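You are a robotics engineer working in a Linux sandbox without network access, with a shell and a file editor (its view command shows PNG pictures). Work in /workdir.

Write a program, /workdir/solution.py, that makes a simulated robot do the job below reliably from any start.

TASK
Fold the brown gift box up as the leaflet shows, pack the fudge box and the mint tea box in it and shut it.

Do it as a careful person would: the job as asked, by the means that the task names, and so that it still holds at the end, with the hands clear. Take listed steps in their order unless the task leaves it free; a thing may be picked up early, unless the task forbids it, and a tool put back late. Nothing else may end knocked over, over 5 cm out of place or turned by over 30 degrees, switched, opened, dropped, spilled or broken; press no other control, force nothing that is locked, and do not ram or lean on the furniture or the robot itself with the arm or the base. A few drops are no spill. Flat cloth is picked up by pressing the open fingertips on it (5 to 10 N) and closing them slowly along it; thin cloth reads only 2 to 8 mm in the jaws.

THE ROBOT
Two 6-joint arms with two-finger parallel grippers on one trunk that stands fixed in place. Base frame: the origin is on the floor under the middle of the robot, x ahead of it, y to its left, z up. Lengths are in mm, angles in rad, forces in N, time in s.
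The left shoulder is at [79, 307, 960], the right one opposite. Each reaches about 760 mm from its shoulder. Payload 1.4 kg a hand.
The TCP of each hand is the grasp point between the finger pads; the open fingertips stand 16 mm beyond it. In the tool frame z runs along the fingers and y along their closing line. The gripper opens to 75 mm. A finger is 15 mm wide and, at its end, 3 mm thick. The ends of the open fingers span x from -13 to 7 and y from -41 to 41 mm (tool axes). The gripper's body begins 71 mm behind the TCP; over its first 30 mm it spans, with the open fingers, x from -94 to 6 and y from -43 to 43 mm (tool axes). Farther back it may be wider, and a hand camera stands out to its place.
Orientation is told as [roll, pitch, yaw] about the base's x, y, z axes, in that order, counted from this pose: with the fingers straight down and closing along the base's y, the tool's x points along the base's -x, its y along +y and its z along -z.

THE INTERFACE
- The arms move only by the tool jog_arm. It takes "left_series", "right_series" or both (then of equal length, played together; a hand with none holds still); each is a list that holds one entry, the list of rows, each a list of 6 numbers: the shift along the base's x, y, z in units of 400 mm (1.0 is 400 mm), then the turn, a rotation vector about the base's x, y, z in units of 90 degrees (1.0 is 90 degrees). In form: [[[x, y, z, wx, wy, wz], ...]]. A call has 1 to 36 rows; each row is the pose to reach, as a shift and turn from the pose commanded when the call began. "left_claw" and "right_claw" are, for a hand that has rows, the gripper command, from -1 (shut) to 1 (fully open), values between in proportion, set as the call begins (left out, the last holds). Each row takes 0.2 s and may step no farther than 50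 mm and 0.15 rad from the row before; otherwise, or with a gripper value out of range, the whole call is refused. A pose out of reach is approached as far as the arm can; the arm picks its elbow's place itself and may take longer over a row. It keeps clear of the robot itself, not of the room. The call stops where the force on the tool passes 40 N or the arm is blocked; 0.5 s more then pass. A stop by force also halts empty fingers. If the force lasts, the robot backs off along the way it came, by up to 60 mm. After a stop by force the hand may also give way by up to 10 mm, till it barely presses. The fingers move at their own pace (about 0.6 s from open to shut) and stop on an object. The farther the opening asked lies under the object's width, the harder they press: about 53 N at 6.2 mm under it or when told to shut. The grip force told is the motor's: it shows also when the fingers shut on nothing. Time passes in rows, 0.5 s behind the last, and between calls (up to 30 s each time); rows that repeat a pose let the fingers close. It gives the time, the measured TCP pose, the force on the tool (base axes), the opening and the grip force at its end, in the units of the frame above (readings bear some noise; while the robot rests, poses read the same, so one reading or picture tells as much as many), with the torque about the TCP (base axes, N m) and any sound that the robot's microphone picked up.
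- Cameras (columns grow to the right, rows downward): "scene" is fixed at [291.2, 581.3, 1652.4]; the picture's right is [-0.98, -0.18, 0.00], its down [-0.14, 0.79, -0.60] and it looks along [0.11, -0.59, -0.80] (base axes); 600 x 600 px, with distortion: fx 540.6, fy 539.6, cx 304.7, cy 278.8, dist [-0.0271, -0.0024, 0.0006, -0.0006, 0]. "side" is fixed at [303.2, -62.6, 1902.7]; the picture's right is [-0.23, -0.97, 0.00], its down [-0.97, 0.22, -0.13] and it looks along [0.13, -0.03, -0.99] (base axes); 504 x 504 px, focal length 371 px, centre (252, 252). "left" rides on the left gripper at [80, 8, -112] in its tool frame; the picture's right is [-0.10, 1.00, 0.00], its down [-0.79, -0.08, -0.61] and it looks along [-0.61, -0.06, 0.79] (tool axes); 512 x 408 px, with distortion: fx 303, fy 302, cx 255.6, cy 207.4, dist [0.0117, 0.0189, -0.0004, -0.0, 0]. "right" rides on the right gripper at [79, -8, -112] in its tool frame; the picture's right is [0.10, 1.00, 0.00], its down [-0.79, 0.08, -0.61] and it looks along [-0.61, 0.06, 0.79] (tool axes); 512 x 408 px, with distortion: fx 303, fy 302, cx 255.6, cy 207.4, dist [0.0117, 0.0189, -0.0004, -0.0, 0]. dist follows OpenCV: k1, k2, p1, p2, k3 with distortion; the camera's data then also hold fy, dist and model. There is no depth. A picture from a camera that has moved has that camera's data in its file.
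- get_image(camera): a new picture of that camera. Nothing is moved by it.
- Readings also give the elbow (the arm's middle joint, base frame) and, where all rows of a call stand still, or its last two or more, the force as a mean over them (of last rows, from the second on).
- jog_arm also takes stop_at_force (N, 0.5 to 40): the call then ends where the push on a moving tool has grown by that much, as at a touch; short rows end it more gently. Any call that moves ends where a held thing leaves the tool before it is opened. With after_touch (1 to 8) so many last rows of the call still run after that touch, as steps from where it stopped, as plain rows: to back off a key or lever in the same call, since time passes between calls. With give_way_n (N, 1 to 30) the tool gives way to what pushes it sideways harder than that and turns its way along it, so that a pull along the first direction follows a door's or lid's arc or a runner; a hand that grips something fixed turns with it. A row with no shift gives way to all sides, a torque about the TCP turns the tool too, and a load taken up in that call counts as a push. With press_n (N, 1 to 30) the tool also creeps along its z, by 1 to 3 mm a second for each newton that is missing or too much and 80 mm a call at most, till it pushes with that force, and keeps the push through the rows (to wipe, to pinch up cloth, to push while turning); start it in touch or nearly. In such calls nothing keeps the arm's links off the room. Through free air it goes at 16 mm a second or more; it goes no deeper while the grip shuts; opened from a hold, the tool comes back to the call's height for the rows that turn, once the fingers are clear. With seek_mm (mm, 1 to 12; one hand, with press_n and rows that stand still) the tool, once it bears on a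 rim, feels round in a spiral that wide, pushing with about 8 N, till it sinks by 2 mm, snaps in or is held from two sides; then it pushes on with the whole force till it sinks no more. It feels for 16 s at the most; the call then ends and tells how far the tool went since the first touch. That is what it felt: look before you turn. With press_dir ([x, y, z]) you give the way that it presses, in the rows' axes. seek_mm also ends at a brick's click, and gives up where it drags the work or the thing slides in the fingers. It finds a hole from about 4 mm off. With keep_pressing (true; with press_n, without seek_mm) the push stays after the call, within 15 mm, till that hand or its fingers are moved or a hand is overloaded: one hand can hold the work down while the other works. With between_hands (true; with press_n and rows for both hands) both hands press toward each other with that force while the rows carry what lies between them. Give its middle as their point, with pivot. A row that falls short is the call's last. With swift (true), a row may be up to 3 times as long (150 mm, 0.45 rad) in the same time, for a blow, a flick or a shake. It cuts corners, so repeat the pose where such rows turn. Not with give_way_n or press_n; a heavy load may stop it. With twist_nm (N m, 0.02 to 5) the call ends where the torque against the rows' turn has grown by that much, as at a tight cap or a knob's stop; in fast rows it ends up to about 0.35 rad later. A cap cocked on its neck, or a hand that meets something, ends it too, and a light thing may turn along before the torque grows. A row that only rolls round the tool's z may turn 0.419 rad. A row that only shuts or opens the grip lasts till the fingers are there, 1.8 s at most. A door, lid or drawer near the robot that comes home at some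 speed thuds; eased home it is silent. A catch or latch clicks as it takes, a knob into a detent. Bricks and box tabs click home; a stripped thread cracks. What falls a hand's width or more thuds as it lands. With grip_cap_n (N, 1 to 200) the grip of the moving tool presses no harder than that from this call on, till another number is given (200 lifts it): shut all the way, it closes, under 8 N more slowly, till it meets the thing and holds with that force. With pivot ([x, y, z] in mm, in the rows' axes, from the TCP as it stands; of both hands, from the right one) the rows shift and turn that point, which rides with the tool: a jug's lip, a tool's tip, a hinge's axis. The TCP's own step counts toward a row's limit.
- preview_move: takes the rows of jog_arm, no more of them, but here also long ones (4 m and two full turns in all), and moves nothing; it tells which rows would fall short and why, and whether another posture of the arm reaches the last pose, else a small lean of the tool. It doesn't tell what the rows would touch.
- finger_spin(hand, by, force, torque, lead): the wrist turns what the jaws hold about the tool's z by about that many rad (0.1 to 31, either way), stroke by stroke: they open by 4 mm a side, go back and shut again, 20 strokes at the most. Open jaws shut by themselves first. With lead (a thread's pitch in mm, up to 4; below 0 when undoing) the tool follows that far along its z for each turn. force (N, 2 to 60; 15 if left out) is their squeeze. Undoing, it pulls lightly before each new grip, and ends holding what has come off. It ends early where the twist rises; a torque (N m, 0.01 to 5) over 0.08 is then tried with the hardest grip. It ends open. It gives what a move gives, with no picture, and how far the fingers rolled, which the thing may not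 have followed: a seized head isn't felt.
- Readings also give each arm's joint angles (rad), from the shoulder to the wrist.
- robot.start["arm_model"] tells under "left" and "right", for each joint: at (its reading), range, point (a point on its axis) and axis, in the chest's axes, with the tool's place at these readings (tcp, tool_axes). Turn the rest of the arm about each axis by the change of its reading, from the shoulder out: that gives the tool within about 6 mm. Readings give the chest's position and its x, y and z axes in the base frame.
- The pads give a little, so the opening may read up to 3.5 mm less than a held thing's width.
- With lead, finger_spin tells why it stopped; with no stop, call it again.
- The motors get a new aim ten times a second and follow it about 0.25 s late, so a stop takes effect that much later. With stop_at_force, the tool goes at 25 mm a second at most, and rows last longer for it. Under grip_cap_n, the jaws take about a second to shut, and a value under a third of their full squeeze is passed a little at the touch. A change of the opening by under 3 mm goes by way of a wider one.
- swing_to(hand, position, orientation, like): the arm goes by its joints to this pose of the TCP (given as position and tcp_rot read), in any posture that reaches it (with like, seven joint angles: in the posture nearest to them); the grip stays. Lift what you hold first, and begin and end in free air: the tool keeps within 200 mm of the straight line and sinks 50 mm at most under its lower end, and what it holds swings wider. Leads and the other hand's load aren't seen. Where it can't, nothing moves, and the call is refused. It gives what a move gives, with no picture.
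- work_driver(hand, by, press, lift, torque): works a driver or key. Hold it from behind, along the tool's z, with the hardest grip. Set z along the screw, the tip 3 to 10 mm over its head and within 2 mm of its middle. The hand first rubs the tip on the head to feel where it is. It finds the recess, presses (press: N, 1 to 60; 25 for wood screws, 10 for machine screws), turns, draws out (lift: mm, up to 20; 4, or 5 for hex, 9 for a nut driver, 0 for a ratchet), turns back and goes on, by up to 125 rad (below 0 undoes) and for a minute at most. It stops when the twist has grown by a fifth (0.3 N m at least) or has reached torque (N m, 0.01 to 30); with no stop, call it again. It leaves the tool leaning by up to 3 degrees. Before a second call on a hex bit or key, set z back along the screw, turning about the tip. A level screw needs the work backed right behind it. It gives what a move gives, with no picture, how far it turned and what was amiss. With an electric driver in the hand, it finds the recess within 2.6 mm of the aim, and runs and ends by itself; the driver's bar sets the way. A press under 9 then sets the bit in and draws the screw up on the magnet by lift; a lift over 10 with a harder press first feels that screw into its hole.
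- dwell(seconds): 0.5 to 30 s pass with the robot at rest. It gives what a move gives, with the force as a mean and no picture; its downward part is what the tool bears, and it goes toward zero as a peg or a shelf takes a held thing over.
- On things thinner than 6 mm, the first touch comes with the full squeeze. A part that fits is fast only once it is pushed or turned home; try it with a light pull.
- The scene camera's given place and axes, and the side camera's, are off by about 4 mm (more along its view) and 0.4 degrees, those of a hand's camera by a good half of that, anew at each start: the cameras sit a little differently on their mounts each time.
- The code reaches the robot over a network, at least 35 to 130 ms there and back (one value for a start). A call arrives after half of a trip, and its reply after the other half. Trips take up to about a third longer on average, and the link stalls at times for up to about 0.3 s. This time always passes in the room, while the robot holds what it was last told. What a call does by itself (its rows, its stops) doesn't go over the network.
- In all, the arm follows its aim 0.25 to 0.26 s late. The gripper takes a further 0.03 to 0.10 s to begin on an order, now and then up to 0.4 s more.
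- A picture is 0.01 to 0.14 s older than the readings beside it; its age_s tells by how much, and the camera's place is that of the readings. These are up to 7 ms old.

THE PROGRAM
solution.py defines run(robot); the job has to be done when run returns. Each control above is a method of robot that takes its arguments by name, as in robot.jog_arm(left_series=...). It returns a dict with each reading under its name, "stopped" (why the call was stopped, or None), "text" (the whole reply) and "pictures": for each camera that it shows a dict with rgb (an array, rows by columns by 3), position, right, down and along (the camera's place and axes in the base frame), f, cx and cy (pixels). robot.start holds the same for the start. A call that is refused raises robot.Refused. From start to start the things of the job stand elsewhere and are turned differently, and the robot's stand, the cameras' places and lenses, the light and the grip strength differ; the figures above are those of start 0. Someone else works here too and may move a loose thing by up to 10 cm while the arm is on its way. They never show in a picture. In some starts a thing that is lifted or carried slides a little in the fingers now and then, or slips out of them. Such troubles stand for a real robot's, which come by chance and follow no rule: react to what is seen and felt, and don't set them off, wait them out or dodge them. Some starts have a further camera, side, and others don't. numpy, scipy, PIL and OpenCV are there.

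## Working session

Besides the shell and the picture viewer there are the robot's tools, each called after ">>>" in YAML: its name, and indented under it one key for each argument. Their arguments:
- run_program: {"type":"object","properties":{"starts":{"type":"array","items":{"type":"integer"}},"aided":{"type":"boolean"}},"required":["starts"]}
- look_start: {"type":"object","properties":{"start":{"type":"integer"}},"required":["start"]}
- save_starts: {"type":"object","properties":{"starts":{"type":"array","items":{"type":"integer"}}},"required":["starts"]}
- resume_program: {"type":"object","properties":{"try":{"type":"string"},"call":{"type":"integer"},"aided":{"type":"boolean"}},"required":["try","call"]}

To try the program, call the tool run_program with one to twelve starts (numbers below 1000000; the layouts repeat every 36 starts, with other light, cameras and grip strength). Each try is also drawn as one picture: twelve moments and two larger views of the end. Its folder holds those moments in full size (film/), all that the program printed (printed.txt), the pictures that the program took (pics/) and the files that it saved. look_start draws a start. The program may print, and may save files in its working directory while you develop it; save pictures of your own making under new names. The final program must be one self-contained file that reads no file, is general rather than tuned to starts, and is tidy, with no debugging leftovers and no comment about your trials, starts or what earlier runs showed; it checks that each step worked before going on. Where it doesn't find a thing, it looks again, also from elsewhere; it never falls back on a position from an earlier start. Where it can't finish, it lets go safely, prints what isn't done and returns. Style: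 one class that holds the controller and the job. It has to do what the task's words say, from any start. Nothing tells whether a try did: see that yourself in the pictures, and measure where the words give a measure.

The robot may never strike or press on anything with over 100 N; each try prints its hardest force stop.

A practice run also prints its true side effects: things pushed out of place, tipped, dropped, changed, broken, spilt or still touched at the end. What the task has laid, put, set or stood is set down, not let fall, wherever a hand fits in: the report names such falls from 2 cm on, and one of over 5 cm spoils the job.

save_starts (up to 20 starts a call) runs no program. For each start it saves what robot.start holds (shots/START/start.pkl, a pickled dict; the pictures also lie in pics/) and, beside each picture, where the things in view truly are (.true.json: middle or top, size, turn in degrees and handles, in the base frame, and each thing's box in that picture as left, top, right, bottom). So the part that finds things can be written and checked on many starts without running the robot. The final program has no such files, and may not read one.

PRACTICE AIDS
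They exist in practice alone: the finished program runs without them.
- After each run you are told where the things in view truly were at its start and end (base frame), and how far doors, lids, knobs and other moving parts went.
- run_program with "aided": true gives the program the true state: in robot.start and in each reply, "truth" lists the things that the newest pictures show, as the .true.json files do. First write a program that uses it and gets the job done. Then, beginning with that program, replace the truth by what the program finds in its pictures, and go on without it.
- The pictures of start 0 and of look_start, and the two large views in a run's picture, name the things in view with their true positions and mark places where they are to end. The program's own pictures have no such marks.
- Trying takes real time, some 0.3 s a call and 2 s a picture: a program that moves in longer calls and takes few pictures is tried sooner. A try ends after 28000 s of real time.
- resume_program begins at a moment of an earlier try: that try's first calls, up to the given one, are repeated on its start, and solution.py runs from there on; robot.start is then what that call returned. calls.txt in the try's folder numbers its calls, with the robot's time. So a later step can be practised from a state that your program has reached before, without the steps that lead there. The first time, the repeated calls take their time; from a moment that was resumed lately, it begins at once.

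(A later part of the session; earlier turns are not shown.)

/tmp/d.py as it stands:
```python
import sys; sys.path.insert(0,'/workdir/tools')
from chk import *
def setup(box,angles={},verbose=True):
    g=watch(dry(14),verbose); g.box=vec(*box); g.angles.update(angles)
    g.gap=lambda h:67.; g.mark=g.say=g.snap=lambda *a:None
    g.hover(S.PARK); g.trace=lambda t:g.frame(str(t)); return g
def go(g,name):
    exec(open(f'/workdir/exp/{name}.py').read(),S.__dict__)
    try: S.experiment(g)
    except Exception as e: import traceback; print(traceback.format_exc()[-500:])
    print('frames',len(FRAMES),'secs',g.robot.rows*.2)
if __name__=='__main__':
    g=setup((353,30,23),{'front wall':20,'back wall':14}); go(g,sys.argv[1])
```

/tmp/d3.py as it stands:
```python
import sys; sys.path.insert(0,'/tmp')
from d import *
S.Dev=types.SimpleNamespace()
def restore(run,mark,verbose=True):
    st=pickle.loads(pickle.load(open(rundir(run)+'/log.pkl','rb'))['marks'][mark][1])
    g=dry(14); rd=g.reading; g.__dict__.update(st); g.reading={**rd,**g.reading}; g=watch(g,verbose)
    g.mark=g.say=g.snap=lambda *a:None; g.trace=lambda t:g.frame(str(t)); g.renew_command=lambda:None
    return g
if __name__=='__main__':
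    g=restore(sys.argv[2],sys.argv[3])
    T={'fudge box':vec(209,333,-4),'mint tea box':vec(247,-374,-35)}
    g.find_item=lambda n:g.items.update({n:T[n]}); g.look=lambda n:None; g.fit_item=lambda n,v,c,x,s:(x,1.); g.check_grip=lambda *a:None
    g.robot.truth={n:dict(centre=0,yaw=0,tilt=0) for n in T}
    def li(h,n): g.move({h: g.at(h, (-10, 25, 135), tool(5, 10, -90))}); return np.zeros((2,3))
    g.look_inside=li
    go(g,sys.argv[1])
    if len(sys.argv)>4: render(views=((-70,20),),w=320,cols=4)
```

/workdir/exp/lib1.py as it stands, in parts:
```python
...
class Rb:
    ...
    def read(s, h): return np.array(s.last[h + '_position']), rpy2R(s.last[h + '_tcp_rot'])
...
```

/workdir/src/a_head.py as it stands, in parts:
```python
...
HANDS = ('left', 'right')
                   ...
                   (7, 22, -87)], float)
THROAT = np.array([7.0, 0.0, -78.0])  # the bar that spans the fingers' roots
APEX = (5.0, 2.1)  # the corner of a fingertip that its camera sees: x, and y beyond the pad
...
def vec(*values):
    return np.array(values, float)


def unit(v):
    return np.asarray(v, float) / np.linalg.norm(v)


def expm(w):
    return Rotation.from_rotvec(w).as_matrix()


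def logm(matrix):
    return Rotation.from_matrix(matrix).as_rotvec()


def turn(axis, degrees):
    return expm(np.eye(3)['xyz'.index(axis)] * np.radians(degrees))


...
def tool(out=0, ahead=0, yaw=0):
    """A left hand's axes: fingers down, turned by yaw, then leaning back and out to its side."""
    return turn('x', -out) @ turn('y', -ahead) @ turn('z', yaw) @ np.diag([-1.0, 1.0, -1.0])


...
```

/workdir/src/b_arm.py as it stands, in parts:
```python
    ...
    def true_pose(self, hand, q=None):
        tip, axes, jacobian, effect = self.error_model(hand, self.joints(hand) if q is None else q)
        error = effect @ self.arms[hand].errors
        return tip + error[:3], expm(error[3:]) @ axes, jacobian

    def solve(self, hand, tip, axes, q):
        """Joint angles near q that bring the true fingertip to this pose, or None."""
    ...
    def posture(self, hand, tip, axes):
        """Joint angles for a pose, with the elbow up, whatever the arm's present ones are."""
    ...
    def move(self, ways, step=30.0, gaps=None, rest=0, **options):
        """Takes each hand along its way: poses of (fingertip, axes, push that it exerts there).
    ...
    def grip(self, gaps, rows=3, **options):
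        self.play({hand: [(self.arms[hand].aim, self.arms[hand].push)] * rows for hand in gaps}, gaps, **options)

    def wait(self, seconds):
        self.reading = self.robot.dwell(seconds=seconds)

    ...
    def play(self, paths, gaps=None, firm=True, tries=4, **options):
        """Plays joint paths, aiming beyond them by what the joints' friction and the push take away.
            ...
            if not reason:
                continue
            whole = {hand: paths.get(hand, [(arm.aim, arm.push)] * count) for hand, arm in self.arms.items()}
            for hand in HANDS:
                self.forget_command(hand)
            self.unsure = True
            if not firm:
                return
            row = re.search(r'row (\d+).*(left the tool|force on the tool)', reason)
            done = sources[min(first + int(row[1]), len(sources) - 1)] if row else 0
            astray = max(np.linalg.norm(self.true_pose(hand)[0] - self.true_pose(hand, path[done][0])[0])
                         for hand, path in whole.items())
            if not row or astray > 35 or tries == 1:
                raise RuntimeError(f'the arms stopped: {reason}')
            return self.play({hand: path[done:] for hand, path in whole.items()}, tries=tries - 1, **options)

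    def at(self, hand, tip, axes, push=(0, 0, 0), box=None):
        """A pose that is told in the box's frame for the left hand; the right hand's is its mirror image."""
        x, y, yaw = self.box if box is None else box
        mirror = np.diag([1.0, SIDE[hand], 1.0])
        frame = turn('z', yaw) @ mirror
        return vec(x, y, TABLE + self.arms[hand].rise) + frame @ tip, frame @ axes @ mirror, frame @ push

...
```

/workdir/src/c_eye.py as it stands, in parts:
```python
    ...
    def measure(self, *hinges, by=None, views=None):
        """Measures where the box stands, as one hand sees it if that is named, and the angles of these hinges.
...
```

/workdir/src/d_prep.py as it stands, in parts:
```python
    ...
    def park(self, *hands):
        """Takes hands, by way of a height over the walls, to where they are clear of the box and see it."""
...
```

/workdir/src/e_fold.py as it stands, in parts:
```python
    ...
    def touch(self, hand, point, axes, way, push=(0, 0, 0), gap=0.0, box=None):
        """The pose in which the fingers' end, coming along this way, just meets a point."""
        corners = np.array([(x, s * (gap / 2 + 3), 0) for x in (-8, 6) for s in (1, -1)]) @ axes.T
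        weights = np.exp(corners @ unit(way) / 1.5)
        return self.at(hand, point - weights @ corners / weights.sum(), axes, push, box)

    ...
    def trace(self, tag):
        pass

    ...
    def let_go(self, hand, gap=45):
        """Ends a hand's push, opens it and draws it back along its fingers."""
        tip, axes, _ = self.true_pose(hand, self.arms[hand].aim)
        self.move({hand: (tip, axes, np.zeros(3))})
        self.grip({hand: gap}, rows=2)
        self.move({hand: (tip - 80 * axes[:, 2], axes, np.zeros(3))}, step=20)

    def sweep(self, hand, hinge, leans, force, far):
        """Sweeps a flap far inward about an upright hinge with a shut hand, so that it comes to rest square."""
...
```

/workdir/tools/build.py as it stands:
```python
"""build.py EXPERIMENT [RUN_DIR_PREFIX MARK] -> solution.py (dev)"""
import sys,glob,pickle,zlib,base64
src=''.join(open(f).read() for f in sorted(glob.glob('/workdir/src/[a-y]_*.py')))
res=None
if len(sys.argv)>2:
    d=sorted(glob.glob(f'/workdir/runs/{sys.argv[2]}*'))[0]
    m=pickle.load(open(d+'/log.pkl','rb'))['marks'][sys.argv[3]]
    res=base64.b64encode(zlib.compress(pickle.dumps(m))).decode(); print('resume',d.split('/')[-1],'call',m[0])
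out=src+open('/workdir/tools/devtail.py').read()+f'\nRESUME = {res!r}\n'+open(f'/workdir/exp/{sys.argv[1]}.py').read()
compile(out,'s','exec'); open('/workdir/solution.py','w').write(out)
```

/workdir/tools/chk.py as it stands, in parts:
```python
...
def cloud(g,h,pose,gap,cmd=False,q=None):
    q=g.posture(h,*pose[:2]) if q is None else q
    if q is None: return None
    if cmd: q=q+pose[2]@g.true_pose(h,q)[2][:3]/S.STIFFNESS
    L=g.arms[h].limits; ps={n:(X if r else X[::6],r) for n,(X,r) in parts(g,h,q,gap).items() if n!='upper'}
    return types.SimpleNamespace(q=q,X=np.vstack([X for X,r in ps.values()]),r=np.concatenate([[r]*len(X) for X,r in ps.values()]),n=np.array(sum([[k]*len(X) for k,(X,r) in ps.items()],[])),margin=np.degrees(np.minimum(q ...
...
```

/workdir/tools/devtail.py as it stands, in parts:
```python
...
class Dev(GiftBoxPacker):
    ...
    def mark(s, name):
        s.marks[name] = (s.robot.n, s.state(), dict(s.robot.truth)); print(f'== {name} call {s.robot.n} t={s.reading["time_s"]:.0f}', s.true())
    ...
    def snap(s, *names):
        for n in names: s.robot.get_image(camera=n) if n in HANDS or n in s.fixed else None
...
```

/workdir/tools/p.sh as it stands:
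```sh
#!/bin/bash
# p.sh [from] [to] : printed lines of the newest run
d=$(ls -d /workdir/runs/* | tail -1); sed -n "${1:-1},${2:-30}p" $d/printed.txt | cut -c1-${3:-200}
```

```bash
cd /workdir && cat > src/g_lid.py <<'E'

    # ------------------------------------------------------------------ the lid

    @staticmethod
    def flap_frame(lid, flap):
        """Where the tuck flap's hinge is and how the flap is turned; lid is the lid's tilt from upright."""
        return LID_HINGE + turn('y', -lid) @ vec(0, 0, 124.3), turn('y', -lid - flap)

    def flap_grip(self, hand, lid=-2.0, flap=0.0, press=0.0, pull=0.0, back=0.0):
        """The pose of a hand that grips the tuck flap, presses toward the lid's hinge and pulls the lid forward."""
        hinge, rotation = self.flap_frame(lid, flap)
        axes = rotation @ tool(55, 0, -90)
        return self.at(hand, hinge + rotation @ vec(0, 35, 24) - back * axes[:, 2], axes,
                       turn('y', -lid) @ vec(-pull, 0, -press))

    def hold_lid(self, hand):
        """Grips the upright lid by its tuck flap and presses the box down through it."""
        self.move({hand: [self.at(hand, (20, 190, 240), tool(45, 20, -90)), self.flap_grip(hand, back=75)]}, gaps={hand: 60})
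        self.move({hand: self.flap_grip(hand)}, step=15)
        self.grip({hand: 0}, rows=4)
        self.move({hand: self.flap_grip(hand, press=11)})
        self.trace('lid held')

    def fold_wing(self, hand):
        self.sweep(hand, vec(69, 92, 138), ((60, 60, 60), (25, 30, 35), (0, 0, 0)), 3.0, 143)
        self.angles[hand + ' lid wing'] = 85

    def crease_lid(self, hand):
        """Creases the tuck flap that this hand grips and then the lid, but only so far that both keep their spring."""
        self.move({hand: [self.flap_grip(hand, flap / 8, flap, 7) for flap in np.linspace(0, 90, 6)]}, step=12, rest=2)
        self.trace('flap bent')
        self.wait(2)
        self.move({hand: [self.flap_grip(hand, lid, flap, 6, pull) for lid, flap, pull in
                          ((22, 75, 1.5), (35, 60, 3), (46, 48, 3.5))]}, step=12, rest=1)
        self.trace('lid bent')
        self.wait(2)
        self.move({hand: self.flap_grip(hand, 18, 45)}, step=15)
        self.angles.update({'lid': 20, 'tuck flap': 46})
        self.let_go(hand)
        self.trace('creased')

    def tuck_in(self):
        """The right hand presses the lid down while the left one keeps the tuck flap behind the front wall."""
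        def on_lid(lid, force=0.0, along=0.0, off=0.0):
            fold = turn('y', -lid)
            return self.touch('right', LID_HINGE + fold @ vec(1.5 + off, 38, 85), tool(40, 0, -90), -fold[:, 0],
                              fold @ vec(-force, 0, along * force))

        def on_flap(lid, flap, force=0.0, off=0.0):
            hinge, rotation = self.flap_frame(lid, flap)
            return self.touch('left', hinge + rotation @ vec(1.5 + off, 25, 40), tool(35, 32, -90), -rotation[:, 0],
                              -force * rotation[:, 0])

        def short(hand, pose):
            return (pose[0] - self.true_pose(hand)[0]) @ unit(pose[2])

        self.move({'right': [self.at('right', (60, 120, 250), tool(40, 0, -90)), on_lid(8, off=12)]}, gaps=dict.fromkeys(HANDS, 0))
        self.move({'right': [on_lid(20), on_lid(35, 2.5, -0.5), on_lid(50, 5, -0.3)]}, step=8, rest=1)
        self.trace('lid 50')
        self.move({'left': [on_flap(50, 46, off=50), on_flap(50, 46, off=10)]})
        more = dict.fromkeys(HANDS, 0.0)
        for lid, flap, on_top, in_front in ((50, 70, 3, 2.5), (51, 92, 3, 4.5), (52, 106, 4, 6), (54, 112, 5, 6.5), (54, 112, 5, 6.5),
                                            (62, 112, 5.5, 6), (69, 110, 6, 5.5)):
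            poses = {'right': on_lid(lid, on_top + more['right']), 'left': on_flap(lid, flap, in_front + more['left'])}
            self.move(poses, step=6, rest=1)
            for hand, pose in poses.items():
                more[hand] += np.clip(0.2 * short(hand, pose), -1.5, 1.5)
            self.trace(f'lid {lid} {flap} {more["left"]:.1f} {more["right"]:.1f}')
        self.move({'left': [on_flap(69, 100), on_flap(66, 90, off=15), on_flap(60, 85, off=50)]}, step=10)
        self.trace('guide off')
        self.move({'right': [on_lid(80, 8 + more['right']), on_lid(90, 10 + more['right']), on_lid(91, 14)]}, step=5, rest=2)
        self.trace('shut')
        self.wait(6)
        self.trace('shut')
        self.move({'right': [on_lid(90), on_lid(90, off=40)]}, step=8, rest=1)
        self.trace('off')
E
sed -i "s/^THROAT = /LID_HINGE = np.array([66.3, 0.0, 66.5])\nTHROAT = /" src/a_head.py
cat > exp/l3.py <<'E'
def experiment(g):
    Dev.only = 'lid|tuck|front wall|back wall'; Dev.fine = 0
    g.crease_lid('left')
    g.park(); g.measure('lid')
    g.mark('creased')
    g.tuck_in()
    g.park()
    g.wait(10)
    g.mark('tucked')
    g.snap('left', 'right', 'scene')
E
python3 /tmp/d3.py l3 047 wings r
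```

```text
Traceback (most recent call last):
  File "/tmp/d.py", line 9, in go
    try: S.experiment(g)
         ~~~~~~~~~~~~^^^
  File "<string>", line 3, in experiment
  File "sol", line 1236, in crease_lid
  File "sol", line 237, in move
RuntimeError: the left arm cannot reach [420.  35. 929.]

frames 0 secs 0.0Traceback (most recent call last):
  File "/tmp/d3.py", line 17, in <module>
    if len(sys.argv)>4: render(views=((-70,20),),w=320,cols=4)
                        ~~~~~~^^^^^^^^^^^^^^^^^^^^^^^^^^^^^^^^
  File "/workdir/tools/chk.py", line 88, in render
    sheet(ims,cols,path=path)
    ~~~~~^^^^^^^^^^^^^^^^^^^^
  File "/workdir/tools/dev.py", line 12, in sheet
    w=w or ims[0].shape[1]; h=int(w*ims[0].shape[0]/ims[0].shape[1])
           ~~~^^^
IndexError: list index out of range
```

```bash
cd /workdir && cat /tmp/d.py; cat > /tmp/s5.py <<'E'
import sys; sys.path.insert(0,'/tmp')
from d3 import *
g=restore('047','wings')
for X in (395,420):
  g.box=vec(X,0,0)
  for out,v in ((45,30),(55,35),(62,45),(70,55),(78,62)):
    row=[]
    for lid,flap in ((-2,0),(5,45),(10,80),(11,90),(12,100),(35,60),(46,48),(55,48)):
        hinge,rot=g.flap_frame(lid,flap); axes=rot@tool(out,0,-90)
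        c=cloud(g,'left',g.at('left',hinge+rot@vec(0,v,24),axes),0)
        if c is None: row.append('  --  '); continue
        L=g.arms['left'].limits; m=np.minimum(c.q-L[:,0],L[:,1]-c.q)
        row.append(f'j{m.argmin()+1}:{c.margin:3.0f}')
    print(X,out,row)
E
python3 /tmp/s5.py
```

```text
import sys; sys.path.insert(0,'/workdir/tools')
from chk import *
def setup(box,angles={},verbose=True):
    g=watch(dry(14),verbose); g.box=vec(*box); g.angles.update(angles)
    g.gap=lambda h:67.; g.mark=g.say=g.snap=lambda *a:None
    g.hover(S.PARK); g.trace=lambda t:g.frame(str(t)); return g
def go(g,name):
    exec(open(f'/workdir/exp/{name}.py').read(),S.__dict__)
    try: S.experiment(g)
    except Exception as e: import traceback; print(traceback.format_exc()[-500:])
    print('frames',len(FRAMES),'secs',g.robot.rows*.2)
if __name__=='__main__':
    g=setup((353,30,23),{'front wall':20,'back wall':14}); go(g,sys.argv[1])
395 45 ['j4: 24', 'j3: 42', '  --  ', '  --  ', '  --  ', '  --  ', '  --  ', '  --  ']
395 55 ['j5: 36', 'j3: 40', '  --  ', '  --  ', '  --  ', '  --  ', '  --  ', '  --  ']
395 62 ['j5: 29', 'j3: 38', '  --  ', '  --  ', '  --  ', '  --  ', '  --  ', '  --  ']
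395 70 ['j5: 20', 'j5: 32', '  --  ', '  --  ', '  --  ', '  --  ', '  --  ', '  --  ']
395 78 ['j5: 13', 'j5: 21', '  --  ', '  --  ', '  --  ', '  --  ', '  --  ', '  --  ']
420 45 ['j4: 18', 'j6: 47', '  --  ', '  --  ', '  --  ', '  --  ', '  --  ', '  --  ']
420 55 ['j4: 30', 'j3: 45', '  --  ', '  --  ', '  --  ', '  --  ', '  --  ', '  --  ']
420 62 ['j5: 28', 'j5: 43', '  --  ', '  --  ', '  --  ', '  --  ', '  --  ', '  --  ']
420 70 ['j5: 20', 'j5: 31', '  --  ', '  --  ', '  --  ', '  --  ', '  --  ', '  --  ']
420 78 ['j5: 12', 'j5: 20', 'j4:  3', '  --  ', '  --  ', '  --  ', '  --  ', '  --  ']
```

```bash
cd /workdir && cat > /tmp/s5.py <<'E'
import sys; sys.path.insert(0,'/tmp')
from d3 import *
g=restore('047','wings')
print(np.degrees(g.arms['left'].limits).round().T)
for X,yaw in ((395,0),(430,0),(410,-15),(410,15)):
  g.box=vec(X,0,yaw)
  for out,v in ((45,30),(55,35),(70,55)):
    q=None; row=[]
    for t in np.linspace(0,125,26):
        lid=min(t/9,11)+max(t-95,0); flap=t-lid
        hinge,rot=g.flap_frame(lid,flap); axes=rot@tool(out,0,-90); pose=g.at('left',hinge+rot@vec(0,v,24),axes)
        q2=g.posture('left',*pose[:2]) if q is None else g.solve('left',*pose[:2],q)
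        if q2 is None: break
        q=q2
    print(X,yaw,out,'max',t-5,np.degrees(q).round() if q is not None else None)
E
python3 /tmp/s5.py
```

```text
[[-148.  -88.    2.  -88.    2. -118.]
 [ 173.  118.  175.   88.  178.  118.]]
395 0 45 max 85.0 [ 40.  28. 152. -84.  84. -88.]
395 0 55 max 85.0 [ 32.  29. 153. -86.  66. -89.]
395 0 70 max 85.0 [ 19.  31. 150. -85.  38. -89.]
430 0 45 max 85.0 [ 35.  31. 146. -80.  80. -89.]
430 0 55 max 85.0 [ 28.  31. 146. -81.  63. -89.]
430 0 70 max 90.0 [ 17.  37. 142. -86.  37. -92.]
410 -15 45 max -5.0 None
410 -15 55 max -5.0 None
410 -15 70 max -5.0 None
410 15 45 max 85.0 [ 47.  30. 148. -81. 107. -87.]
410 15 55 max 85.0 [ 41.  29. 152. -85.  90. -87.]
410 15 70 max 80.0 [ 27.  25. 155. -84.  61. -84.]
```

```bash
cd /workdir && python3 - <<'E'
s=open('src/g_lid.py').read()
a=s.index('        self.move({hand: [self.flap_grip(hand, flap / 8'); b=s.index("        self.let_go(hand)\n        self.trace('creased')")
s=s[:a]+'''        most = next((total for total in range(92, 70, -2)
                     if self.solve(hand, *self.flap_grip(hand, 8, total - 5)[:2], self.arms[hand].aim) is not None), 70)
        self.move({hand: [self.flap_grip(hand, 0.08 * total, 0.92 * total, 8) for total in np.linspace(0, most, 6)]},
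                  step=12, rest=2)
        self.trace(f'flap bent {most}')
        self.wait(5)
        self.move({hand: [self.flap_grip(hand, lid, most - 2 - lid, 6, pull) for lid, pull in ((20, 1.5), (32, 3), (42, 3.5))]},
                  step=12, rest=1)
        self.trace('lid bent')
        self.wait(3)
        self.move({hand: self.flap_grip(hand, 17, 40)}, step=15)
        self.angles.update({'lid': 18, 'tuck flap': 41})
'''+s[b:]
s=s.replace('on_flap(50, 46, off=50), on_flap(50, 46, off=10)','on_flap(50, 40, off=50), on_flap(50, 40, off=10)')
open('src/g_lid.py','w').write(s)
E
python3 /tmp/d3.py l3 047 wings r
```

```text
call 1 crease_lid<experiment : l.f+/tufl
Traceback (most recent call last):
  File "/tmp/d.py", line 9, in go
    try: S.experiment(g)
         ~~~~~~~~~~~~^^^
  File "<string>", line 3, in experiment
  File "sol", line 1242, in crease_lid
  File "sol", line 237, in move
RuntimeError: the left arm cannot reach [376.  36. 916.]

frames 1 secs 9.1
```

```bash
cd /workdir && cat > /tmp/s5.py <<'E'
import sys; sys.path.insert(0,'/tmp')
from d3 import *
g=restore('047','wings')
for X in (395,420,440):
  g.box=vec(X,0,0)
  for lid in (5,20,32,42):
    q=None
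    for flap in np.arange(0,100,2):
        pose=g.flap_grip('left',lid,flap)
        q2=g.posture('left',*pose[:2]) if q is None else g.solve('left',*pose[:2],q)
        if q2 is None: break
        q=q2
    print(X,'lid',lid,'max flap',flap-2,np.degrees(q).round() if q is not None else None)
E
python3 /tmp/s5.py
```

```text
395 lid 5 max flap 80 [ 31.  29. 151. -84.  65. -89.]
395 lid 20 max flap 62 [ 34.  26. 157. -85.  69. -87.]
395 lid 32 max flap 46 [ 37.  24. 161. -84.  71. -84.]
395 lid 42 max flap 32 [ 40.  23. 164. -84.  73. -81.]
420 lid 5 max flap 82 [ 28.  33. 146. -84.  63. -90.]
420 lid 20 max flap 64 [ 32.  30. 152. -85.  66. -88.]
420 lid 32 max flap 48 [ 34.  27. 157. -85.  68. -85.]
420 lid 42 max flap 34 [ 36.  26. 159. -84.  70. -83.]
440 lid 5 max flap 84 [ 27.  36. 141. -84.  61. -91.]
440 lid 20 max flap 66 [ 30.  33. 148. -86.  64. -89.]
440 lid 32 max flap 50 [ 32.  31. 153. -85.  66. -87.]
440 lid 42 max flap 36 [ 34.  30. 156. -85.  68. -84.]
```

```bash
cd /workdir && python3 - <<'E'
s=open('src/g_lid.py').read()
s=s.replace("self.flap_grip(hand, lid, most - 2 - lid, 6, pull) for lid, pull in ((20, 1.5), (32, 3), (42, 3.5))","self.flap_grip(hand, lid, most - 1.28 * lid, 6, pull) for lid, pull in ((18, 1.5), (28, 3), (37, 3.5))")
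s=s.replace("self.flap_grip(hand, 17, 40)","self.flap_grip(hand, 15, 39)").replace("'lid': 18, 'tuck flap': 41","'lid': 16, 'tuck flap': 40")
s=s.replace("on_lid(8, off=12)","on_lid(5, off=12)").replace("on_lid(20), on_lid(35, 2.5, -0.5)","on_lid(15), on_lid(35, 4, -0.6)")
open('src/g_lid.py','w').write(s)
E
python3 /tmp/d3.py l3 047 wings r
```

```text
call 1 crease_lid<experiment : l.f+/tufl
call 4 let_go<crease_lid : l.f+/tufl, l.f-/tufl
call 9 tuck_in<experiment : r.f+/li, r.f+/tufl, r.f-/li, r.f-/tufl, r.body/tufl, r.body/li
call 11 tuck_in<experiment : r.f+/tufl, r.f-/tufl, r.body/li, r.body/tufl
call 12 tuck_in<experiment : r.f+/tufl, r.f-/tufl, r.body/li, r.body/tufl
call 13 tuck_in<experiment : arms 15 f+/body/cmd, r.f+/tufl, r.f-/tufl, r.body/li, r.body/tufl
call 14 tuck_in<experiment : arms 8 f+/f+/cmd, r.f+/tufl, r.f-/tufl, r.body/li, r.body/tufl
call 15 tuck_in<experiment : arms 8 f+/f+/cmd, r.f+/tufl, r.f-/tufl, r.body/tufl
call 16 tuck_in<experiment : arms 6 f+/f+/cmd, r.f+/tufl, r.f-/tufl, r.body/li, r.body/tufl, r.body/Rliwi, r.wrist/tufl, r.f-/Rliwi
call 17 tuck_in<experiment : arms 5 f+/f+/cmd, r.f+/tufl, r.f-/tufl, r.f-/Rliwi, r.body/li, r.body/tufl, r.body/Rliwi, r.wrist/tufl, r.stalk/tufl
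call 18 tuck_in<experiment : arms 16 f+/f+/cmd
call 19 tuck_in<experiment : r.f+/tufl, r.f-/tufl, r.f-/Rliwi, r.body/tufl, r.body/Rliwi, r.wrist/tufl, r.stalk/tufl, r.j5/tufl
call 20 tuck_in<experiment : r.f-/Rliwi, r.body/tufl, r.body/Rliwi, r.wrist/tufl, r.j5/tufl, r.f-/tufl, r.stalk/tufl
call 21 park<experiment : r.f-/tufl, r.body/tufl, r.body/Rliwi, r.wrist/tufl, r.f-/Rliwi
frames 15 secs 65.7
```

```bash
cd /workdir && python3 - <<'E'
s=open('src/g_lid.py').read()
s=s.replace("vec(1.5 + off, 38, 85), tool(40, 0, -90)","vec(1.5 + off, 42, 85), tool(46, 0, -90)").replace("(60, 120, 250), tool(40, 0, -90)","(70, 130, 240), tool(46, 0, -90)")
s=s.replace("vec(1.5 + off, 25, 40), tool(35, 32, -90)","vec(1.5 + off, 30, 40), tool(40, 32, -90)")
s=s.replace("            self.move(poses, step=6, rest=1)\n","            self.move(poses, step=6, rest=1)\n            self.angles.update({'lid': lid, 'tuck flap': flap})\n")
open('src/g_lid.py','w').write(s)
E
python3 /tmp/d3.py l3 047 wings r
```

```text
call 1 crease_lid<experiment : l.f+/tufl
call 4 let_go<crease_lid : l.f+/tufl, l.f-/tufl
call 9 tuck_in<experiment : r.f+/li, r.f+/tufl, r.f-/li, r.f-/tufl, r.f-/Rliwi, r.body/tufl
call 11 tuck_in<experiment : r.f+/tufl, r.f-/tufl, r.f-/Rliwi, r.body/tufl
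call 12 tuck_in<experiment : l.f+/tufl, l.f-/tufl
call 13 tuck_in<experiment : l.f+/tufl
call 14 tuck_in<experiment : r.f+/li
call 16 tuck_in<experiment : arms 30 f+/f+/cmd, r.f+/li, r.f-/li
call 17 tuck_in<experiment : arms 30 f+/f+/cmd, r.f+/li, r.f-/li
call 19 tuck_in<experiment : r.f+/li, r.f-/li, r.f+/Rliwi
call 20 tuck_in<experiment : r.f+/li, r.f+/Rliwi, r.f-/li
frames 15 secs 65.5
```

View /workdir/v/a.png

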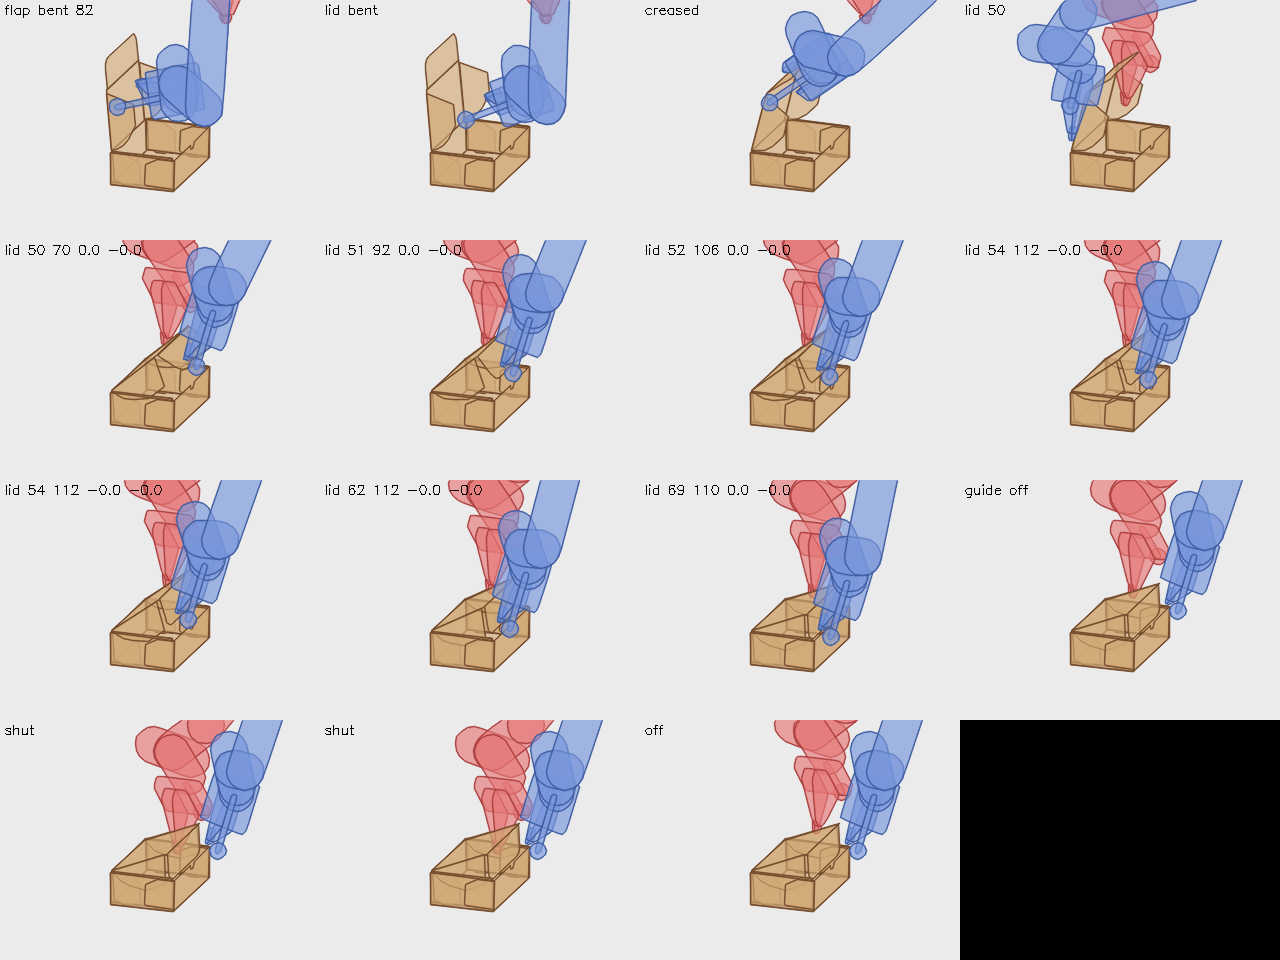

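```bash
cd /workdir && python3 tools/build.py l3 047 wings
```

```text
resume 047_start14 call 421
```

>>> resume_program:
  try: "047_start14"
  call: 421
  aided: true

```text
start 14: the program ran to its end; ended at 713 s after 1 calls; force stops 0; side effects: welcome box flap is still touched; picture: runs/049_start14/film.png
truly, at the start (base frame, mm): brown gift box middle [305.0, -44.0, 741.0], turned -75.0 degrees; fudge box middle [209.0, 333.0, 750.0], turned -4.0 degrees; brown gift box inside top [309.0, -43.0, 743.0], turned -75.0 degrees; mint tea box middle [247.0, -374.0, 750.0], turned 145.0 degrees; brown gift box left outer wall middle [268.0, 87.0, 741.0], turned to 0.0 degrees (shut 90.0, open 0.0); brown gift box left back ear middle [362.0, 105.0, 741.0], turned to 0.0 degrees (shut 90.0, open 0.0); brown gift box left wall top middle [259.0, 122.0, 741.0], turned to 0.0 degrees (shut 90.0, open 0.0); brown gift box left inner wall middle [249.0, 156.0, 741.0], turned to 0.0 degrees (shut 90.0, open 0.0); brown gift box back wall middle [398.0, -18.0, 741.0], turned to -0.0 degrees (shut 90.0, open 0.0); brown gift box left front ear middle [179.0, 55.0, 741.0], turned to -0.0 degrees (shut 90.0, open 0.0); brown gift box left lid wing middle [459.0, 119.0, 741.0], turned to 0.0 degrees (shut 90.0, open 0.0); brown gift box right front ear middle [247.0, -193.0, 741.0], turned to -0.0 degrees (shut 90.0, open 0.0); brown gift box right outer wall middle [341.0, -175.0, 741.0], turned to 0.0 degrees (shut 90.0, open 0.0); brown gift box right wall top middle [351.0, -210.0, 741.0], turned to 0.0 degrees (shut 90.0, open 0.0); brown gift box front wall middle [212.0, -70.0, 741.0], turned to 0.0 degrees (shut 90.0, open 0.0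); brown gift box lid middle [489.0, 7.0, 741.0], turned to -0.0 degrees (shut 90.0, open 0.0)
truly, at the end (base frame, mm): brown gift box middle [395.0, -3.0, 741.0], turned -92.0 degrees; fudge box middle [403.0, 41.0, 753.0], turned -2.0 degrees; brown gift box inside top [399.0, -3.0, 743.0], turned -92.0 degrees; mint tea box middle [405.0, -42.0, 753.0], turned 177.0 degrees; brown gift box tuck flap middle [419.0, -4.0, 934.0], turned to 76.0 degrees (shut 90.0, open 0.0); brown gift box left lid wing middle [433.0, 89.0, 867.0], turned to 86.7 degrees (shut 90.0, open 0.0); brown gift box lid middle [455.0, -5.0, 869.0], turned to 8.8 degrees (shut 90.0, open 0.0); brown gift box left wall top middle [398.0, 97.0, 807.0], turned to 81.6 degrees (shut 90.0, open 0.0); brown gift box right lid wing middle [428.0, -96.0, 867.0], turned to 90.1 degrees (shut 90.0, open 0.0); brown gift box left inner wall middle [398.0, 93.0, 775.0], turned to 97.7 degrees (shut 90.0, open 0.0); brown gift box left outer wall middle [398.0, 101.0, 774.0], turned to 89.6 degrees (shut 90.0, open 0.0); brown gift box back wall middle [460.0, -5.0, 774.0], turned to 87.6 degrees (shut 90.0, open 0.0); brown gift box front wall middle [331.0, -1.0, 774.0], turned to 90.1 degrees (shut 90.0, open 0.0); brown gift box right wall top middle [392.0, -103.0, 807.0], turned to 79.3 degrees (shut 90.0, open 0.0); brown gift box right inner wall middle [392.0, -99.0, 776.0], turned to 100.0 degrees (shut 90.0, open 0.0); brown gift box right back ear middle [429.0, -104.0, 774.0], turned to 89.6 degrees (shut 90.0, open 0.0)
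truly, parts that move: brown gift box left outer wall turns from 90 (shut) to 0 (open) degrees: 0 at the start, 0 to 89.6 on the way, 89.6 at the end; brown gift box left back ear turns from 90 (shut) to 0 (open) degrees: 0 at the start, 0 to 89.6 on the way, 89.6 at the end; brown gift box left wall top turns from 90 (shut) to 0 (open) degrees: 0 at the start, 0 to 81.7 on the way, 81.6 at the end; brown gift box left inner wall turns from 90 (shut) to 0 (open) degrees: 0 at the start, 0 to 97.7 on the way, 97.7 at the end; brown gift box back wall turns from 90 (shut) to 0 (open) degrees: -0 at the start, -0 to 87.7 on the way, 87.6 at the end; brown gift box left front ear turns from 90 (shut) to 0 (open) degrees: -0 at the start, -0 to 89.6 on the way, 89.6 at the end; brown gift box left lid wing turns from 90 (shut) to 0 (open) degrees: 0 at the start, 0 to 148.7 on the way, 86.7 at the end; brown gift box right front ear turns from 90 (shut) to 0 (open) degrees: -0 at the start, -0 to -0 on the way, -0 at the end
   #422 NOTE ['stopped in row 18 (left hand): the arm was blocked; the commanded pose is now the measured one']
0.08 * total, 0.92 * total, 8) for total in np.linspace(0, most, 6)]},
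    ~~~~~~~~~^^^^^^^^^^^^^^^^^^^^^^^^^^^^^^^^^^^^^^^^^^^^^^^^^^^^^^^^^^^^^^^^^^^^^^^^^^^^^^^^^^^^^^^^^^^^^^^^^^^^
              step=12, rest=2)
              ^^^^^^^^^^^^^^^^
  File "solution.py", line 244, in move
    self.play({hand: path + path[-1:] * rest for hand, path in paths.items()}, gaps, **options)
    ~~~~~~~~~^^^^^^^^^^^^^^^^^^^^^^^^^^^^^^^^^^^^^^^^^^^^^^^^^^^^^^^^^^^^^^^^^^^^^^^^^^^^^^^^^^
  File "solution.py", line 327, in play
    raise RuntimeError(f'the arms stopped: {reason}')
RuntimeError: the arms stopped: stopped in row 18 (left hand): the arm was blocked; the commanded pose is now the measured one

#422 died L[ 28  35 200] e[0 0 0] a0 F[-1  1  1] g2.2 R[-11 345 191] e[0 0 0] a0 F[0 1 0] g0.0 | bawa=88 frwa=90 Lliwi=87 li=9 Rliwi=90 tufl=76 box[395, -3, 741]-2/0
```

```bash
cd /workdir && python3 - <<'E'
import pickle,numpy as np
np.set_printoptions(suppress=True,precision=2,linewidth=160)
for run,ns in (('049',(422,)),('047',(422,423))):
  L=pickle.load(open(f'/workdir/runs/{run}_start14/log.pkl','rb'))['log']
  for n,name,kw,rep,_ in L:
    if n in ns:
        print(run,n,np.degrees(rep['left_joint angles']).round(1),rep['left_position'],rep['time_s'],rep['left_moment'],rep['left_ft_force'])
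        if 'left_series' in kw: print(len(kw['left_series'][0]),np.array(kw['left_series'][0][-5:])*[400,400,400,90,90,90])
        if n==422: print([l for l in rep['text'].split('\n') if 'allow' in l or 'stop' in l])
E
```

```text
049 422 [ 29.8  26.1   0.  150.8 -79.3  62.5 -87. ] [430.5, 44.1, 921.5] 712.6 [0.0, 0.17, -0.04] [-0.9, 0.7, 1.3]
18 [[-62.31  -2.25 -60.05  -1.95 -63.48 -12.45]
 [-61.04  -3.88 -64.25  -2.05 -68.66 -13.51]
 [-59.13  -5.9  -67.94  -2.19 -73.91 -14.54]
 [-56.04  -7.05 -63.21  -2.65 -74.24 -14.09]
 [-54.51  -7.61 -60.82  -2.87 -74.4  -13.87]]
["left joints allow a turn about the tool's z of: [0.524, -3.491]", "right joints allow a turn about the tool's z of: [3.665, -0.524]", 'stops so far: 1', 'stopped in row 18 (left hand): the arm was blocked; the commanded pose is now the measured one']
047 422 [ 27.   32.8   0.  143.4 -80.2  59.7 -89.3] [464.9, 42.5, 916.5] 712.6 [0.07, 0.19, -0.02] [-1.9, 2.0, 8.5]
20 [[-24.05 -12.72 -49.33  -4.45 -69.74 -12.39]
 [-20.93 -14.5  -53.54  -4.61 -75.4  -13.37]
 [-16.47 -15.2  -57.24  -4.65 -81.14 -14.15]
 [-13.8  -16.65 -52.04  -5.15 -81.49 -13.83]
 [-12.49 -17.37 -49.42  -5.4  -81.66 -13.67]]
["left joints allow a turn about the tool's z of: [0.349, -3.665]", "right joints allow a turn about the tool's z of: [3.665, -0.524]"]
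047 423 [ 27.   32.8   0.  143.4 -80.2  59.7 -89.4] [464.9, 42.4, 916.5] 715.2 [0.06, 0.15, -0.03] [-1.0, 2.2, 8.3]
```

```bash
cd /workdir && grep -h "NOTE.*blocked" runs/*/printed.txt -H | cut -c1-220; python3 - <<'E'
import sys; sys.path.insert(0,'/tmp')
from d3 import *
g=restore('047','wings')
L=pickle.load(open('/workdir/runs/049_start14/log.pkl','rb'))['log']
n,name,kw,rep,_=L[0]
arm=g.arms['left']; q=arm.aim
for r in np.array(kw['left_series'][0]):
    p=arm.sent[0]+400*r[:3]; A=S.expm(r[3:]*np.pi/2)@arm.sent[1]
    e=arm.errors.copy(); arm.errors[:]=0; lim=arm.limits.copy(); arm.limits=lim*1.3-[1,0]
    q=g.solve('left',p+16*A[:,2],A,q); arm.errors[:]=e; arm.limits=lim
    print(np.degrees(q).round(1),p.round())
print(np.degrees(rep['left_joint angles']).round(1))
E
```

```text
runs/049_start14/printed.txt:   #422 NOTE ['stopped in row 18 (left hand): the arm was blocked; the commanded pose is now the measured one']
[ 19.4  35.5  77.3  53.1  44.2 -62.2] [459.  62. 919.]
[ 20.1  30.5  86.   45.4  45.7 -62.3] [451.  63. 916.]
[ 20.8  26.   93.9  38.1  47.2 -63.7] [445.  64. 913.]
[ 21.5  22.  101.2  31.   48.7 -64.2] [438.  65. 910.]
[ 22.3  18.6 108.   24.   50.2 -64.9] [431.  66. 905.]
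[ 23.1  15.6 114.4  17.   51.8 -65.8] [425.  67. 900.]
[ 24.   13.1 120.5  10.   53.4 -66.9] [419.  68. 895.]
[ 24.8  11.3 126.1   2.8  55.  -68.2] [414.  68. 889.]
[ 25.7  10.1 131.4  -4.6  56.6 -69.8] [410.  69. 883.]
[ 26.5   9.6 136.2 -12.3  58.1 -71.6] [407.  69. 878.]
[ 27.3  12.6 140.6 -20.4  59.6 -73.6] [401.  70. 854.]
[ 28.1  14.  144.5 -29.   60.9 -75.8] [399.  70. 849.]
[ 28.8  16.4 147.9 -38.   62.1 -78.1] [399.  69. 844.]
[ 29.3  19.9 150.5 -47.4  63.2 -80.7] [399.  68. 839.]
[ 29.8  24.4 152.3 -57.2  64.  -83.3] [400.  66. 835.]
[ 30.2  29.8 153.4 -67.1  64.6 -86.1] [402.  64. 831.]
[ 30.   29.2 152.9 -66.6  64.3 -85.8] [405.  63. 836.]
[ 29.9  28.9 152.7 -66.5  64.1 -85.6] [407.  63. 838.]
[ 29.8  26.1   0.  150.8 -79.3  62.5 -87. ]
```

```bash
cd /workdir && cat > /tmp/a2.py <<'E'
import sys; sys.path.insert(0,'/tmp')
from d3 import *
from scipy.spatial.transform import Rotation as R
import glob
out=[]
for f in sorted(glob.glob('/workdir/runs/0[34]*/log.pkl')):
    L=pickle.load(open(f,'rb'))['log']; sent=None
    for n,name,kw,rep,st in L:
        if st:
            a=pickle.loads(st)['arms']; sent={h:a[h].sent for h in a}
        elif name=='swing_to': sent=None
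        elif name=='jog_arm' and sent:
            for h in S.HANDS:
                if h+'_series' not in kw: continue
                r=np.array(kw[h+'_series'][0][-1]); sent[h]=(sent[h][0]+400*r[:3],S.expm(r[3:]*np.pi/2)@sent[h][1])
                if rep['stopped']: continue
                A=R.from_euler('xyz',rep[h+'_tcp_rot']).as_matrix()@tool()
                out.append((np.linalg.norm(sent[h][0]-rep[h+'_position']),np.degrees(np.linalg.norm(S.logm(A@sent[h][1].T))),f[14:17],n,h))
            if rep['stopped']: sent=None
for k in (0,1):
    for o in sorted(out,key=lambda x:-x[k])[:8]: print(np.round(o[:2],1),o[2:])
    print()
E
python3 /tmp/a2.py
```

```text
[104.1  15.2] ('038', 226, 'right')
[98.7 13.8] ('036', 209, 'right')
[97.4 17. ] ('031', 182, 'right')
[97.2 17.1] ('031', 192, 'right')
[97.  17.6] ('031', 173, 'right')
[96.4 17. ] ('031', 181, 'right')
[96.3 17.1] ('031', 174, 'right')
[95.6 17.6] ('030', 108, 'left')

[93.7 18.4] ('034', 193, 'right')
[95.4 17.7] ('031', 107, 'left')
[95.5 17.7] ('030', 107, 'left')
[95.6 17.6] ('030', 108, 'left')
[97.  17.6] ('031', 173, 'right')
[94.9 17.5] ('033', 107, 'left')
[94.4 17.4] ('035', 108, 'left')
[94.5 17.4] ('035', 107, 'left')
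```

```bash
cd /workdir && python3 - <<'E'
s=open('src/b_arm.py').read()
s=s.replace("(left the tool|force on the tool)'","(left the tool|force on the tool|blocked)'")
s=s.replace("            return self.play({hand: path[done:] for hand, path in whole.items()}, tries=tries - 1, **options)",
"""            ease = 0.75 if row[2] == 'blocked' else 1.0
            return self.play({hand: [(q, ease * push) for q, push in path[done:]] for hand, path in whole.items()},
                             tries=tries - 1, **options)""")
open('src/b_arm.py','w').write(s)
s=open('src/g_lid.py').read()
s=s.replace("0.92 * total, 8)","0.92 * total, 5)").replace("most - 1.28 * lid, 6, pull","most - 1.28 * lid, 4, pull")
s=s.replace("on_lid(90, 10 + more['right']), on_lid(91, 14)","on_lid(90, 9 + more['right']), on_lid(91, 12)")
open('src/g_lid.py','w').write(s)
E
python3 tools/build.py l3 047 wings
```

```text
resume 047_start14 call 421
```

>>> resume_program:
  try: "047_start14"
  call: 421
  aided: true

```text
start 14: the program ran to its end; ended at 781 s after 32 calls; force stops 0; side effects: none; picture: runs/050_start14/film.png
truly, at the start (base frame, mm): brown gift box middle [305.0, -44.0, 741.0], turned -75.0 degrees; fudge box middle [209.0, 333.0, 750.0], turned -4.0 degrees; brown gift box inside top [309.0, -43.0, 743.0], turned -75.0 degrees; mint tea box middle [247.0, -374.0, 750.0], turned 145.0 degrees; brown gift box left outer wall middle [268.0, 87.0, 741.0], turned to 0.0 degrees (shut 90.0, open 0.0); brown gift box left back ear middle [362.0, 105.0, 741.0], turned to 0.0 degrees (shut 90.0, open 0.0); brown gift box left wall top middle [259.0, 122.0, 741.0], turned to 0.0 degrees (shut 90.0, open 0.0); brown gift box left inner wall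 middle [249.0, 156.0, 741.0], turned to 0.0 degrees (shut 90.0, open 0.0); brown gift box back wall middle [398.0, -18.0, 741.0], turned to -0.0 degrees (shut 90.0, open 0.0); brown gift box left front ear middle [179.0, 55.0, 741.0], turned to -0.0 degrees (shut 90.0, open 0.0); brown gift box left lid wing middle [459.0, 119.0, 741.0], turned to 0.0 degrees (shut 90.0, open 0.0); brown gift box right front ear middle [247.0, -193.0, 741.0], turned to -0.0 degrees (shut 90.0, open 0.0); brown gift box right outer wall middle [341.0, -175.0, 741.0], turned to 0.0 degrees (shut 90.0, open 0.0); brown gift box right wall top middle [351.0, -210.0, 741.0], turned to 0.0 degrees (shut 90.0, open 0.0); brown gift box front wall middle [212.0, -70.0, 741.0], turned to 0.0 degrees (shut 90.0, open 0.0); brown gift box lid middle [489.0, 7.0, 741.0], turned to -0.0 degrees (shut 90.0, open 0.0)
truly, at the end (base frame, mm): brown gift box middle [322.0, 13.0, 741.0], turned -120.0 degrees; fudge box middle [350.0, 48.0, 753.0], turned -30.0 degrees; brown gift box inside top [325.0, 11.0, 743.0], turned -120.0 degrees; mint tea box middle [311.0, -28.0, 753.0], turned 150.0 degrees; box leaflet middle [629.0, -363.0, 873.0], turned -96.0 degrees; brown gift box left lid wing middle [386.0, 84.0, 860.0], turned to 86.4 degrees (shut 90.0, open 0.0); brown gift box left wall top middle [371.0, 100.0, 807.0], turned to 81.4 degrees (shut 90.0, open 0.0); brown gift box right lid wing middle [293.0, -77.0, 860.0], turned to 89.7 degrees (shut 90.0, open 0.0); brown gift box left outer wall middle [373.0, 102.0, 774.0], turned to 89.6 degrees (shut 90.0, open 0.0); brown gift box left inner wall middle [369.0, 96.0, 776.0], turned to 97.9 degrees (shut 90.0, open 0.0); brown gift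 box right wall top middle [272.0, -74.0, 807.0], turned to 79.1 degrees (shut 90.0, open 0.0); brown gift box right outer wall middle [270.0, -77.0, 774.0], turned to 89.7 degrees (shut 90.0, open 0.0); brown gift box right inner wall middle [274.0, -71.0, 776.0], turned to 100.1 degrees (shut 90.0, open 0.0); brown gift box tuck flap middle [321.0, 13.0, 940.0], turned to 40.7 degrees (shut 90.0, open 0.0); brown gift box lid middle [359.0, -9.0, 866.0], turned to 16.7 degrees (shut 90.0, open 0.0); brown gift box front wall middle [266.0, 44.0, 774.0], turned to 90.1 degrees (shut 90.0, open 0.0)
truly, parts that move: brown gift box left outer wall turns from 90 (shut) to 0 (open) degrees: 0 at the start, 0 to 89.6 on the way, 89.6 at the end; brown gift box left back ear turns from 90 (shut) to 0 (open) degrees: 0 at the start, 0 to 0 on the way, 0 at the end; brown gift box left wall top turns from 90 (shut) to 0 (open) degrees: 0 at the start, 0 to 81.6 on the way, 81.4 at the end; brown gift box left inner wall turns from 90 (shut) to 0 (open) degrees: 0 at the start, 0 to 97.9 on the way, 97.9 at the end; brown gift box back wall turns from 90 (shut) to 0 (open) degrees: -0 at the start, -0 to 91.2 on the way, 91.2 at the end; brown gift box left front ear turns from 90 (shut) to 0 (open) degrees: -0 at the start, -0 to -0 on the way, -0 at the end; brown gift box left lid wing turns from 90 (shut) to 0 (open) degrees: 0 at the start, 0 to 86.7 on the way, 86.4 at the end; brown gift box right front ear turns from 90 (shut) to 0 (open) degrees: -0 at the start, -0 to -0 on the way, -0 at the end
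 2 -1  0] g45.5 | bawa=91 frwa=90 Lliwi=87 li=12 Rliwi=90 tufl=42 box[396, -4, 741]-1/0
#434 EST 0.51 [392.7   2.1  -0.4] d[-5.3  1.1  0.9] li=18 | bawa=91 frwa=90 Lliwi=87 li=12 Rliwi=90 tufl=42 box[396, -4, 741]-1/0
== creased call 434 t=732 bawa=91 frwa=90 Lliwi=87 li=12 Rliwi=90 tufl=42 box[396, -4, 741]-1/0
#436 lid 50 R[-14  48 109] e[-18  10 -18] a5 F[2 0 0] g0.0 | bawa=91 frwa=90 Lliwi=86 li=19 Rliwi=90 tufl=42 box[346, 3, 741]-21/0
#438 lid 50 70 -1.5 -1.5 L[-71  33 118] e[ -7   8 -13] a3 F[-1  0  1] g0.0 R[-15  48 107] e[-20  10 -19] a6 F[-1  1  0] g0.0 | bawa=91 frwa=90 Lliwi=86 li=18 Rliwi=90 tufl=42 box[345, 3, 741]-21/0
#439 lid 51 92 -2.3 -3.0 L[-55  31 113] e[ 2  6 -4] a2 F[-1  0  0] g0.0 R[ -8  43 112] e[-12   5 -14] a4 F[ 2 -1  0] g0.0 | bawa=91 frwa=90 Lliwi=86 li=15 Rliwi=90 tufl=42 box[345, 3, 741]-21/0
#440 lid 52 106 -3.5 -4.5 L[-43  32 109] e[7 7 1] a2 F[-2  2  0] g0.0 R[ -5  42 113] e[ -8   4 -11] a3 F[1 0 0] g0.0 | bawa=91 frwa=90 Lliwi=86 li=12 Rliwi=90 tufl=40 box[345, 3, 741]-21/0
#441 lid 54 112 -5.0 -6.0 L[-39  29 109] e[9 2 6] a3 F[-1  0  2] g0.0 R[ -3  40 114] e[-4  2 -8] a1 F[ 3 -1  0] g0.0 | bawa=91 frwa=90 Lliwi=86 li=12 Rliwi=90 tufl=40 box[345, 3, 741]-21/0
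#442 lid 54 112 -6.2 -6.0 L[-40  26 109] e[8 0 7] a2 F[-1  1  1] g0.0 R[  3  39 120] e[ 2  1 -2] a1 F[ 0  0 -1] g0.0 | bawa=91 frwa=90 Lliwi=86 li=12 Rliwi=90 tufl=40 box[345, 3, 741]-21/0
#443 lid 62 112 -6.5 -6.5 L[-54  32  81] e[-2  3 -4] a1 F[1 0 0] g0.0 R[ -4  36 114] e[ 2 -2  2] a0 F[ 3 -2  0] g0.0 | bawa=91 frwa=90 Lliwi=86 li=12 Rliwi=90 tufl=41 box[345, 3, 741]-21/0
#444 lid 69 110 -7.8 -7.3 L[-61  33  63] e[-7  4 -7] a2 F[0 1 1] g0.0 R[ -7  37 106] e[ 3 -1  3] a1 F[2 0 0] g0.0 | bawa=91 frwa=90 Lliwi=86 li=15 Rliwi=90 tufl=41 box[345, 3, 741]-21/0
#445 guide off L[-109   23  130] e[ 0 -2  2] a1 F[ 0  0 -1] g0.0 R[ -7  37 106] e[ 3 -1  3] a1 F[1 0 0] g0.0 | bawa=91 frwa=90 Lliwi=86 li=15 Rliwi=90 tufl=41 box[345, 3, 741]-21/0
#446 shut L[-110   25  128] e[-1  0  0] a0 F[ 0  0 -2] g0.0 | bawa=91 frwa=90 Lliwi=86 li=19 Rliwi=90 tufl=41 box[323, 11, 741]-29/0
#447 shut L[-109   25  129] e[-1  0  1] a0 F[ 1  0 -1] g0.0 | bawa=91 frwa=90 Lliwi=86 li=19 Rliwi=90 tufl=41 box[323, 11, 741]-29/0
#448 off L[-109   24  130] e[-1 -1  1] a0 F[ 0  1 -2] g0.0 R[-19  41 109] e[ 0  3 -3] a1 F[-1  2 -1] g0.0 | bawa=91 frwa=90 Lliwi=86 li=17 Rliwi=90 tufl=41 box[322, 13, 741]-30/0
== tucked call 450 t=780 bawa=91 frwa=90 Lliwi=86 li=17 Rliwi=90 tufl=41 box[322, 13, 741]-30/0
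```

```bash
cd /workdir && tools/p.sh 1 5 240
```

```text
#422 flap bent 82 L[ 28  34 197] e[ 0 -1  4] a1 F[-1  1  7] g2.2 | bawa=88 frwa=90 Lliwi=87 li=9 Rliwi=90 tufl=76 box[395, -3, 741]-2/0
#424 lid bent L[-32  35 180] e[0 0 7] a2 F[-1  0  6] g2.2 | bawa=91 frwa=90 Lliwi=87 li=33 Rliwi=90 tufl=39 box[395, -3, 741]-2/0
#429 creased L[-17 101 236] e[6 0 9] a2 F[ 2 -1  0] g45.5 | bawa=91 frwa=90 Lliwi=87 li=12 Rliwi=90 tufl=42 box[396, -4, 741]-1/0
#434 EST 0.51 [392.7   2.1  -0.4] d[-5.3  1.1  0.9] li=18 | bawa=91 frwa=90 Lliwi=87 li=12 Rliwi=90 tufl=42 box[396, -4, 741]-1/0
== creased call 434 t=732 bawa=91 frwa=90 Lliwi=87 li=12 Rliwi=90 tufl=42 box[396, -4, 741]-1/0
```

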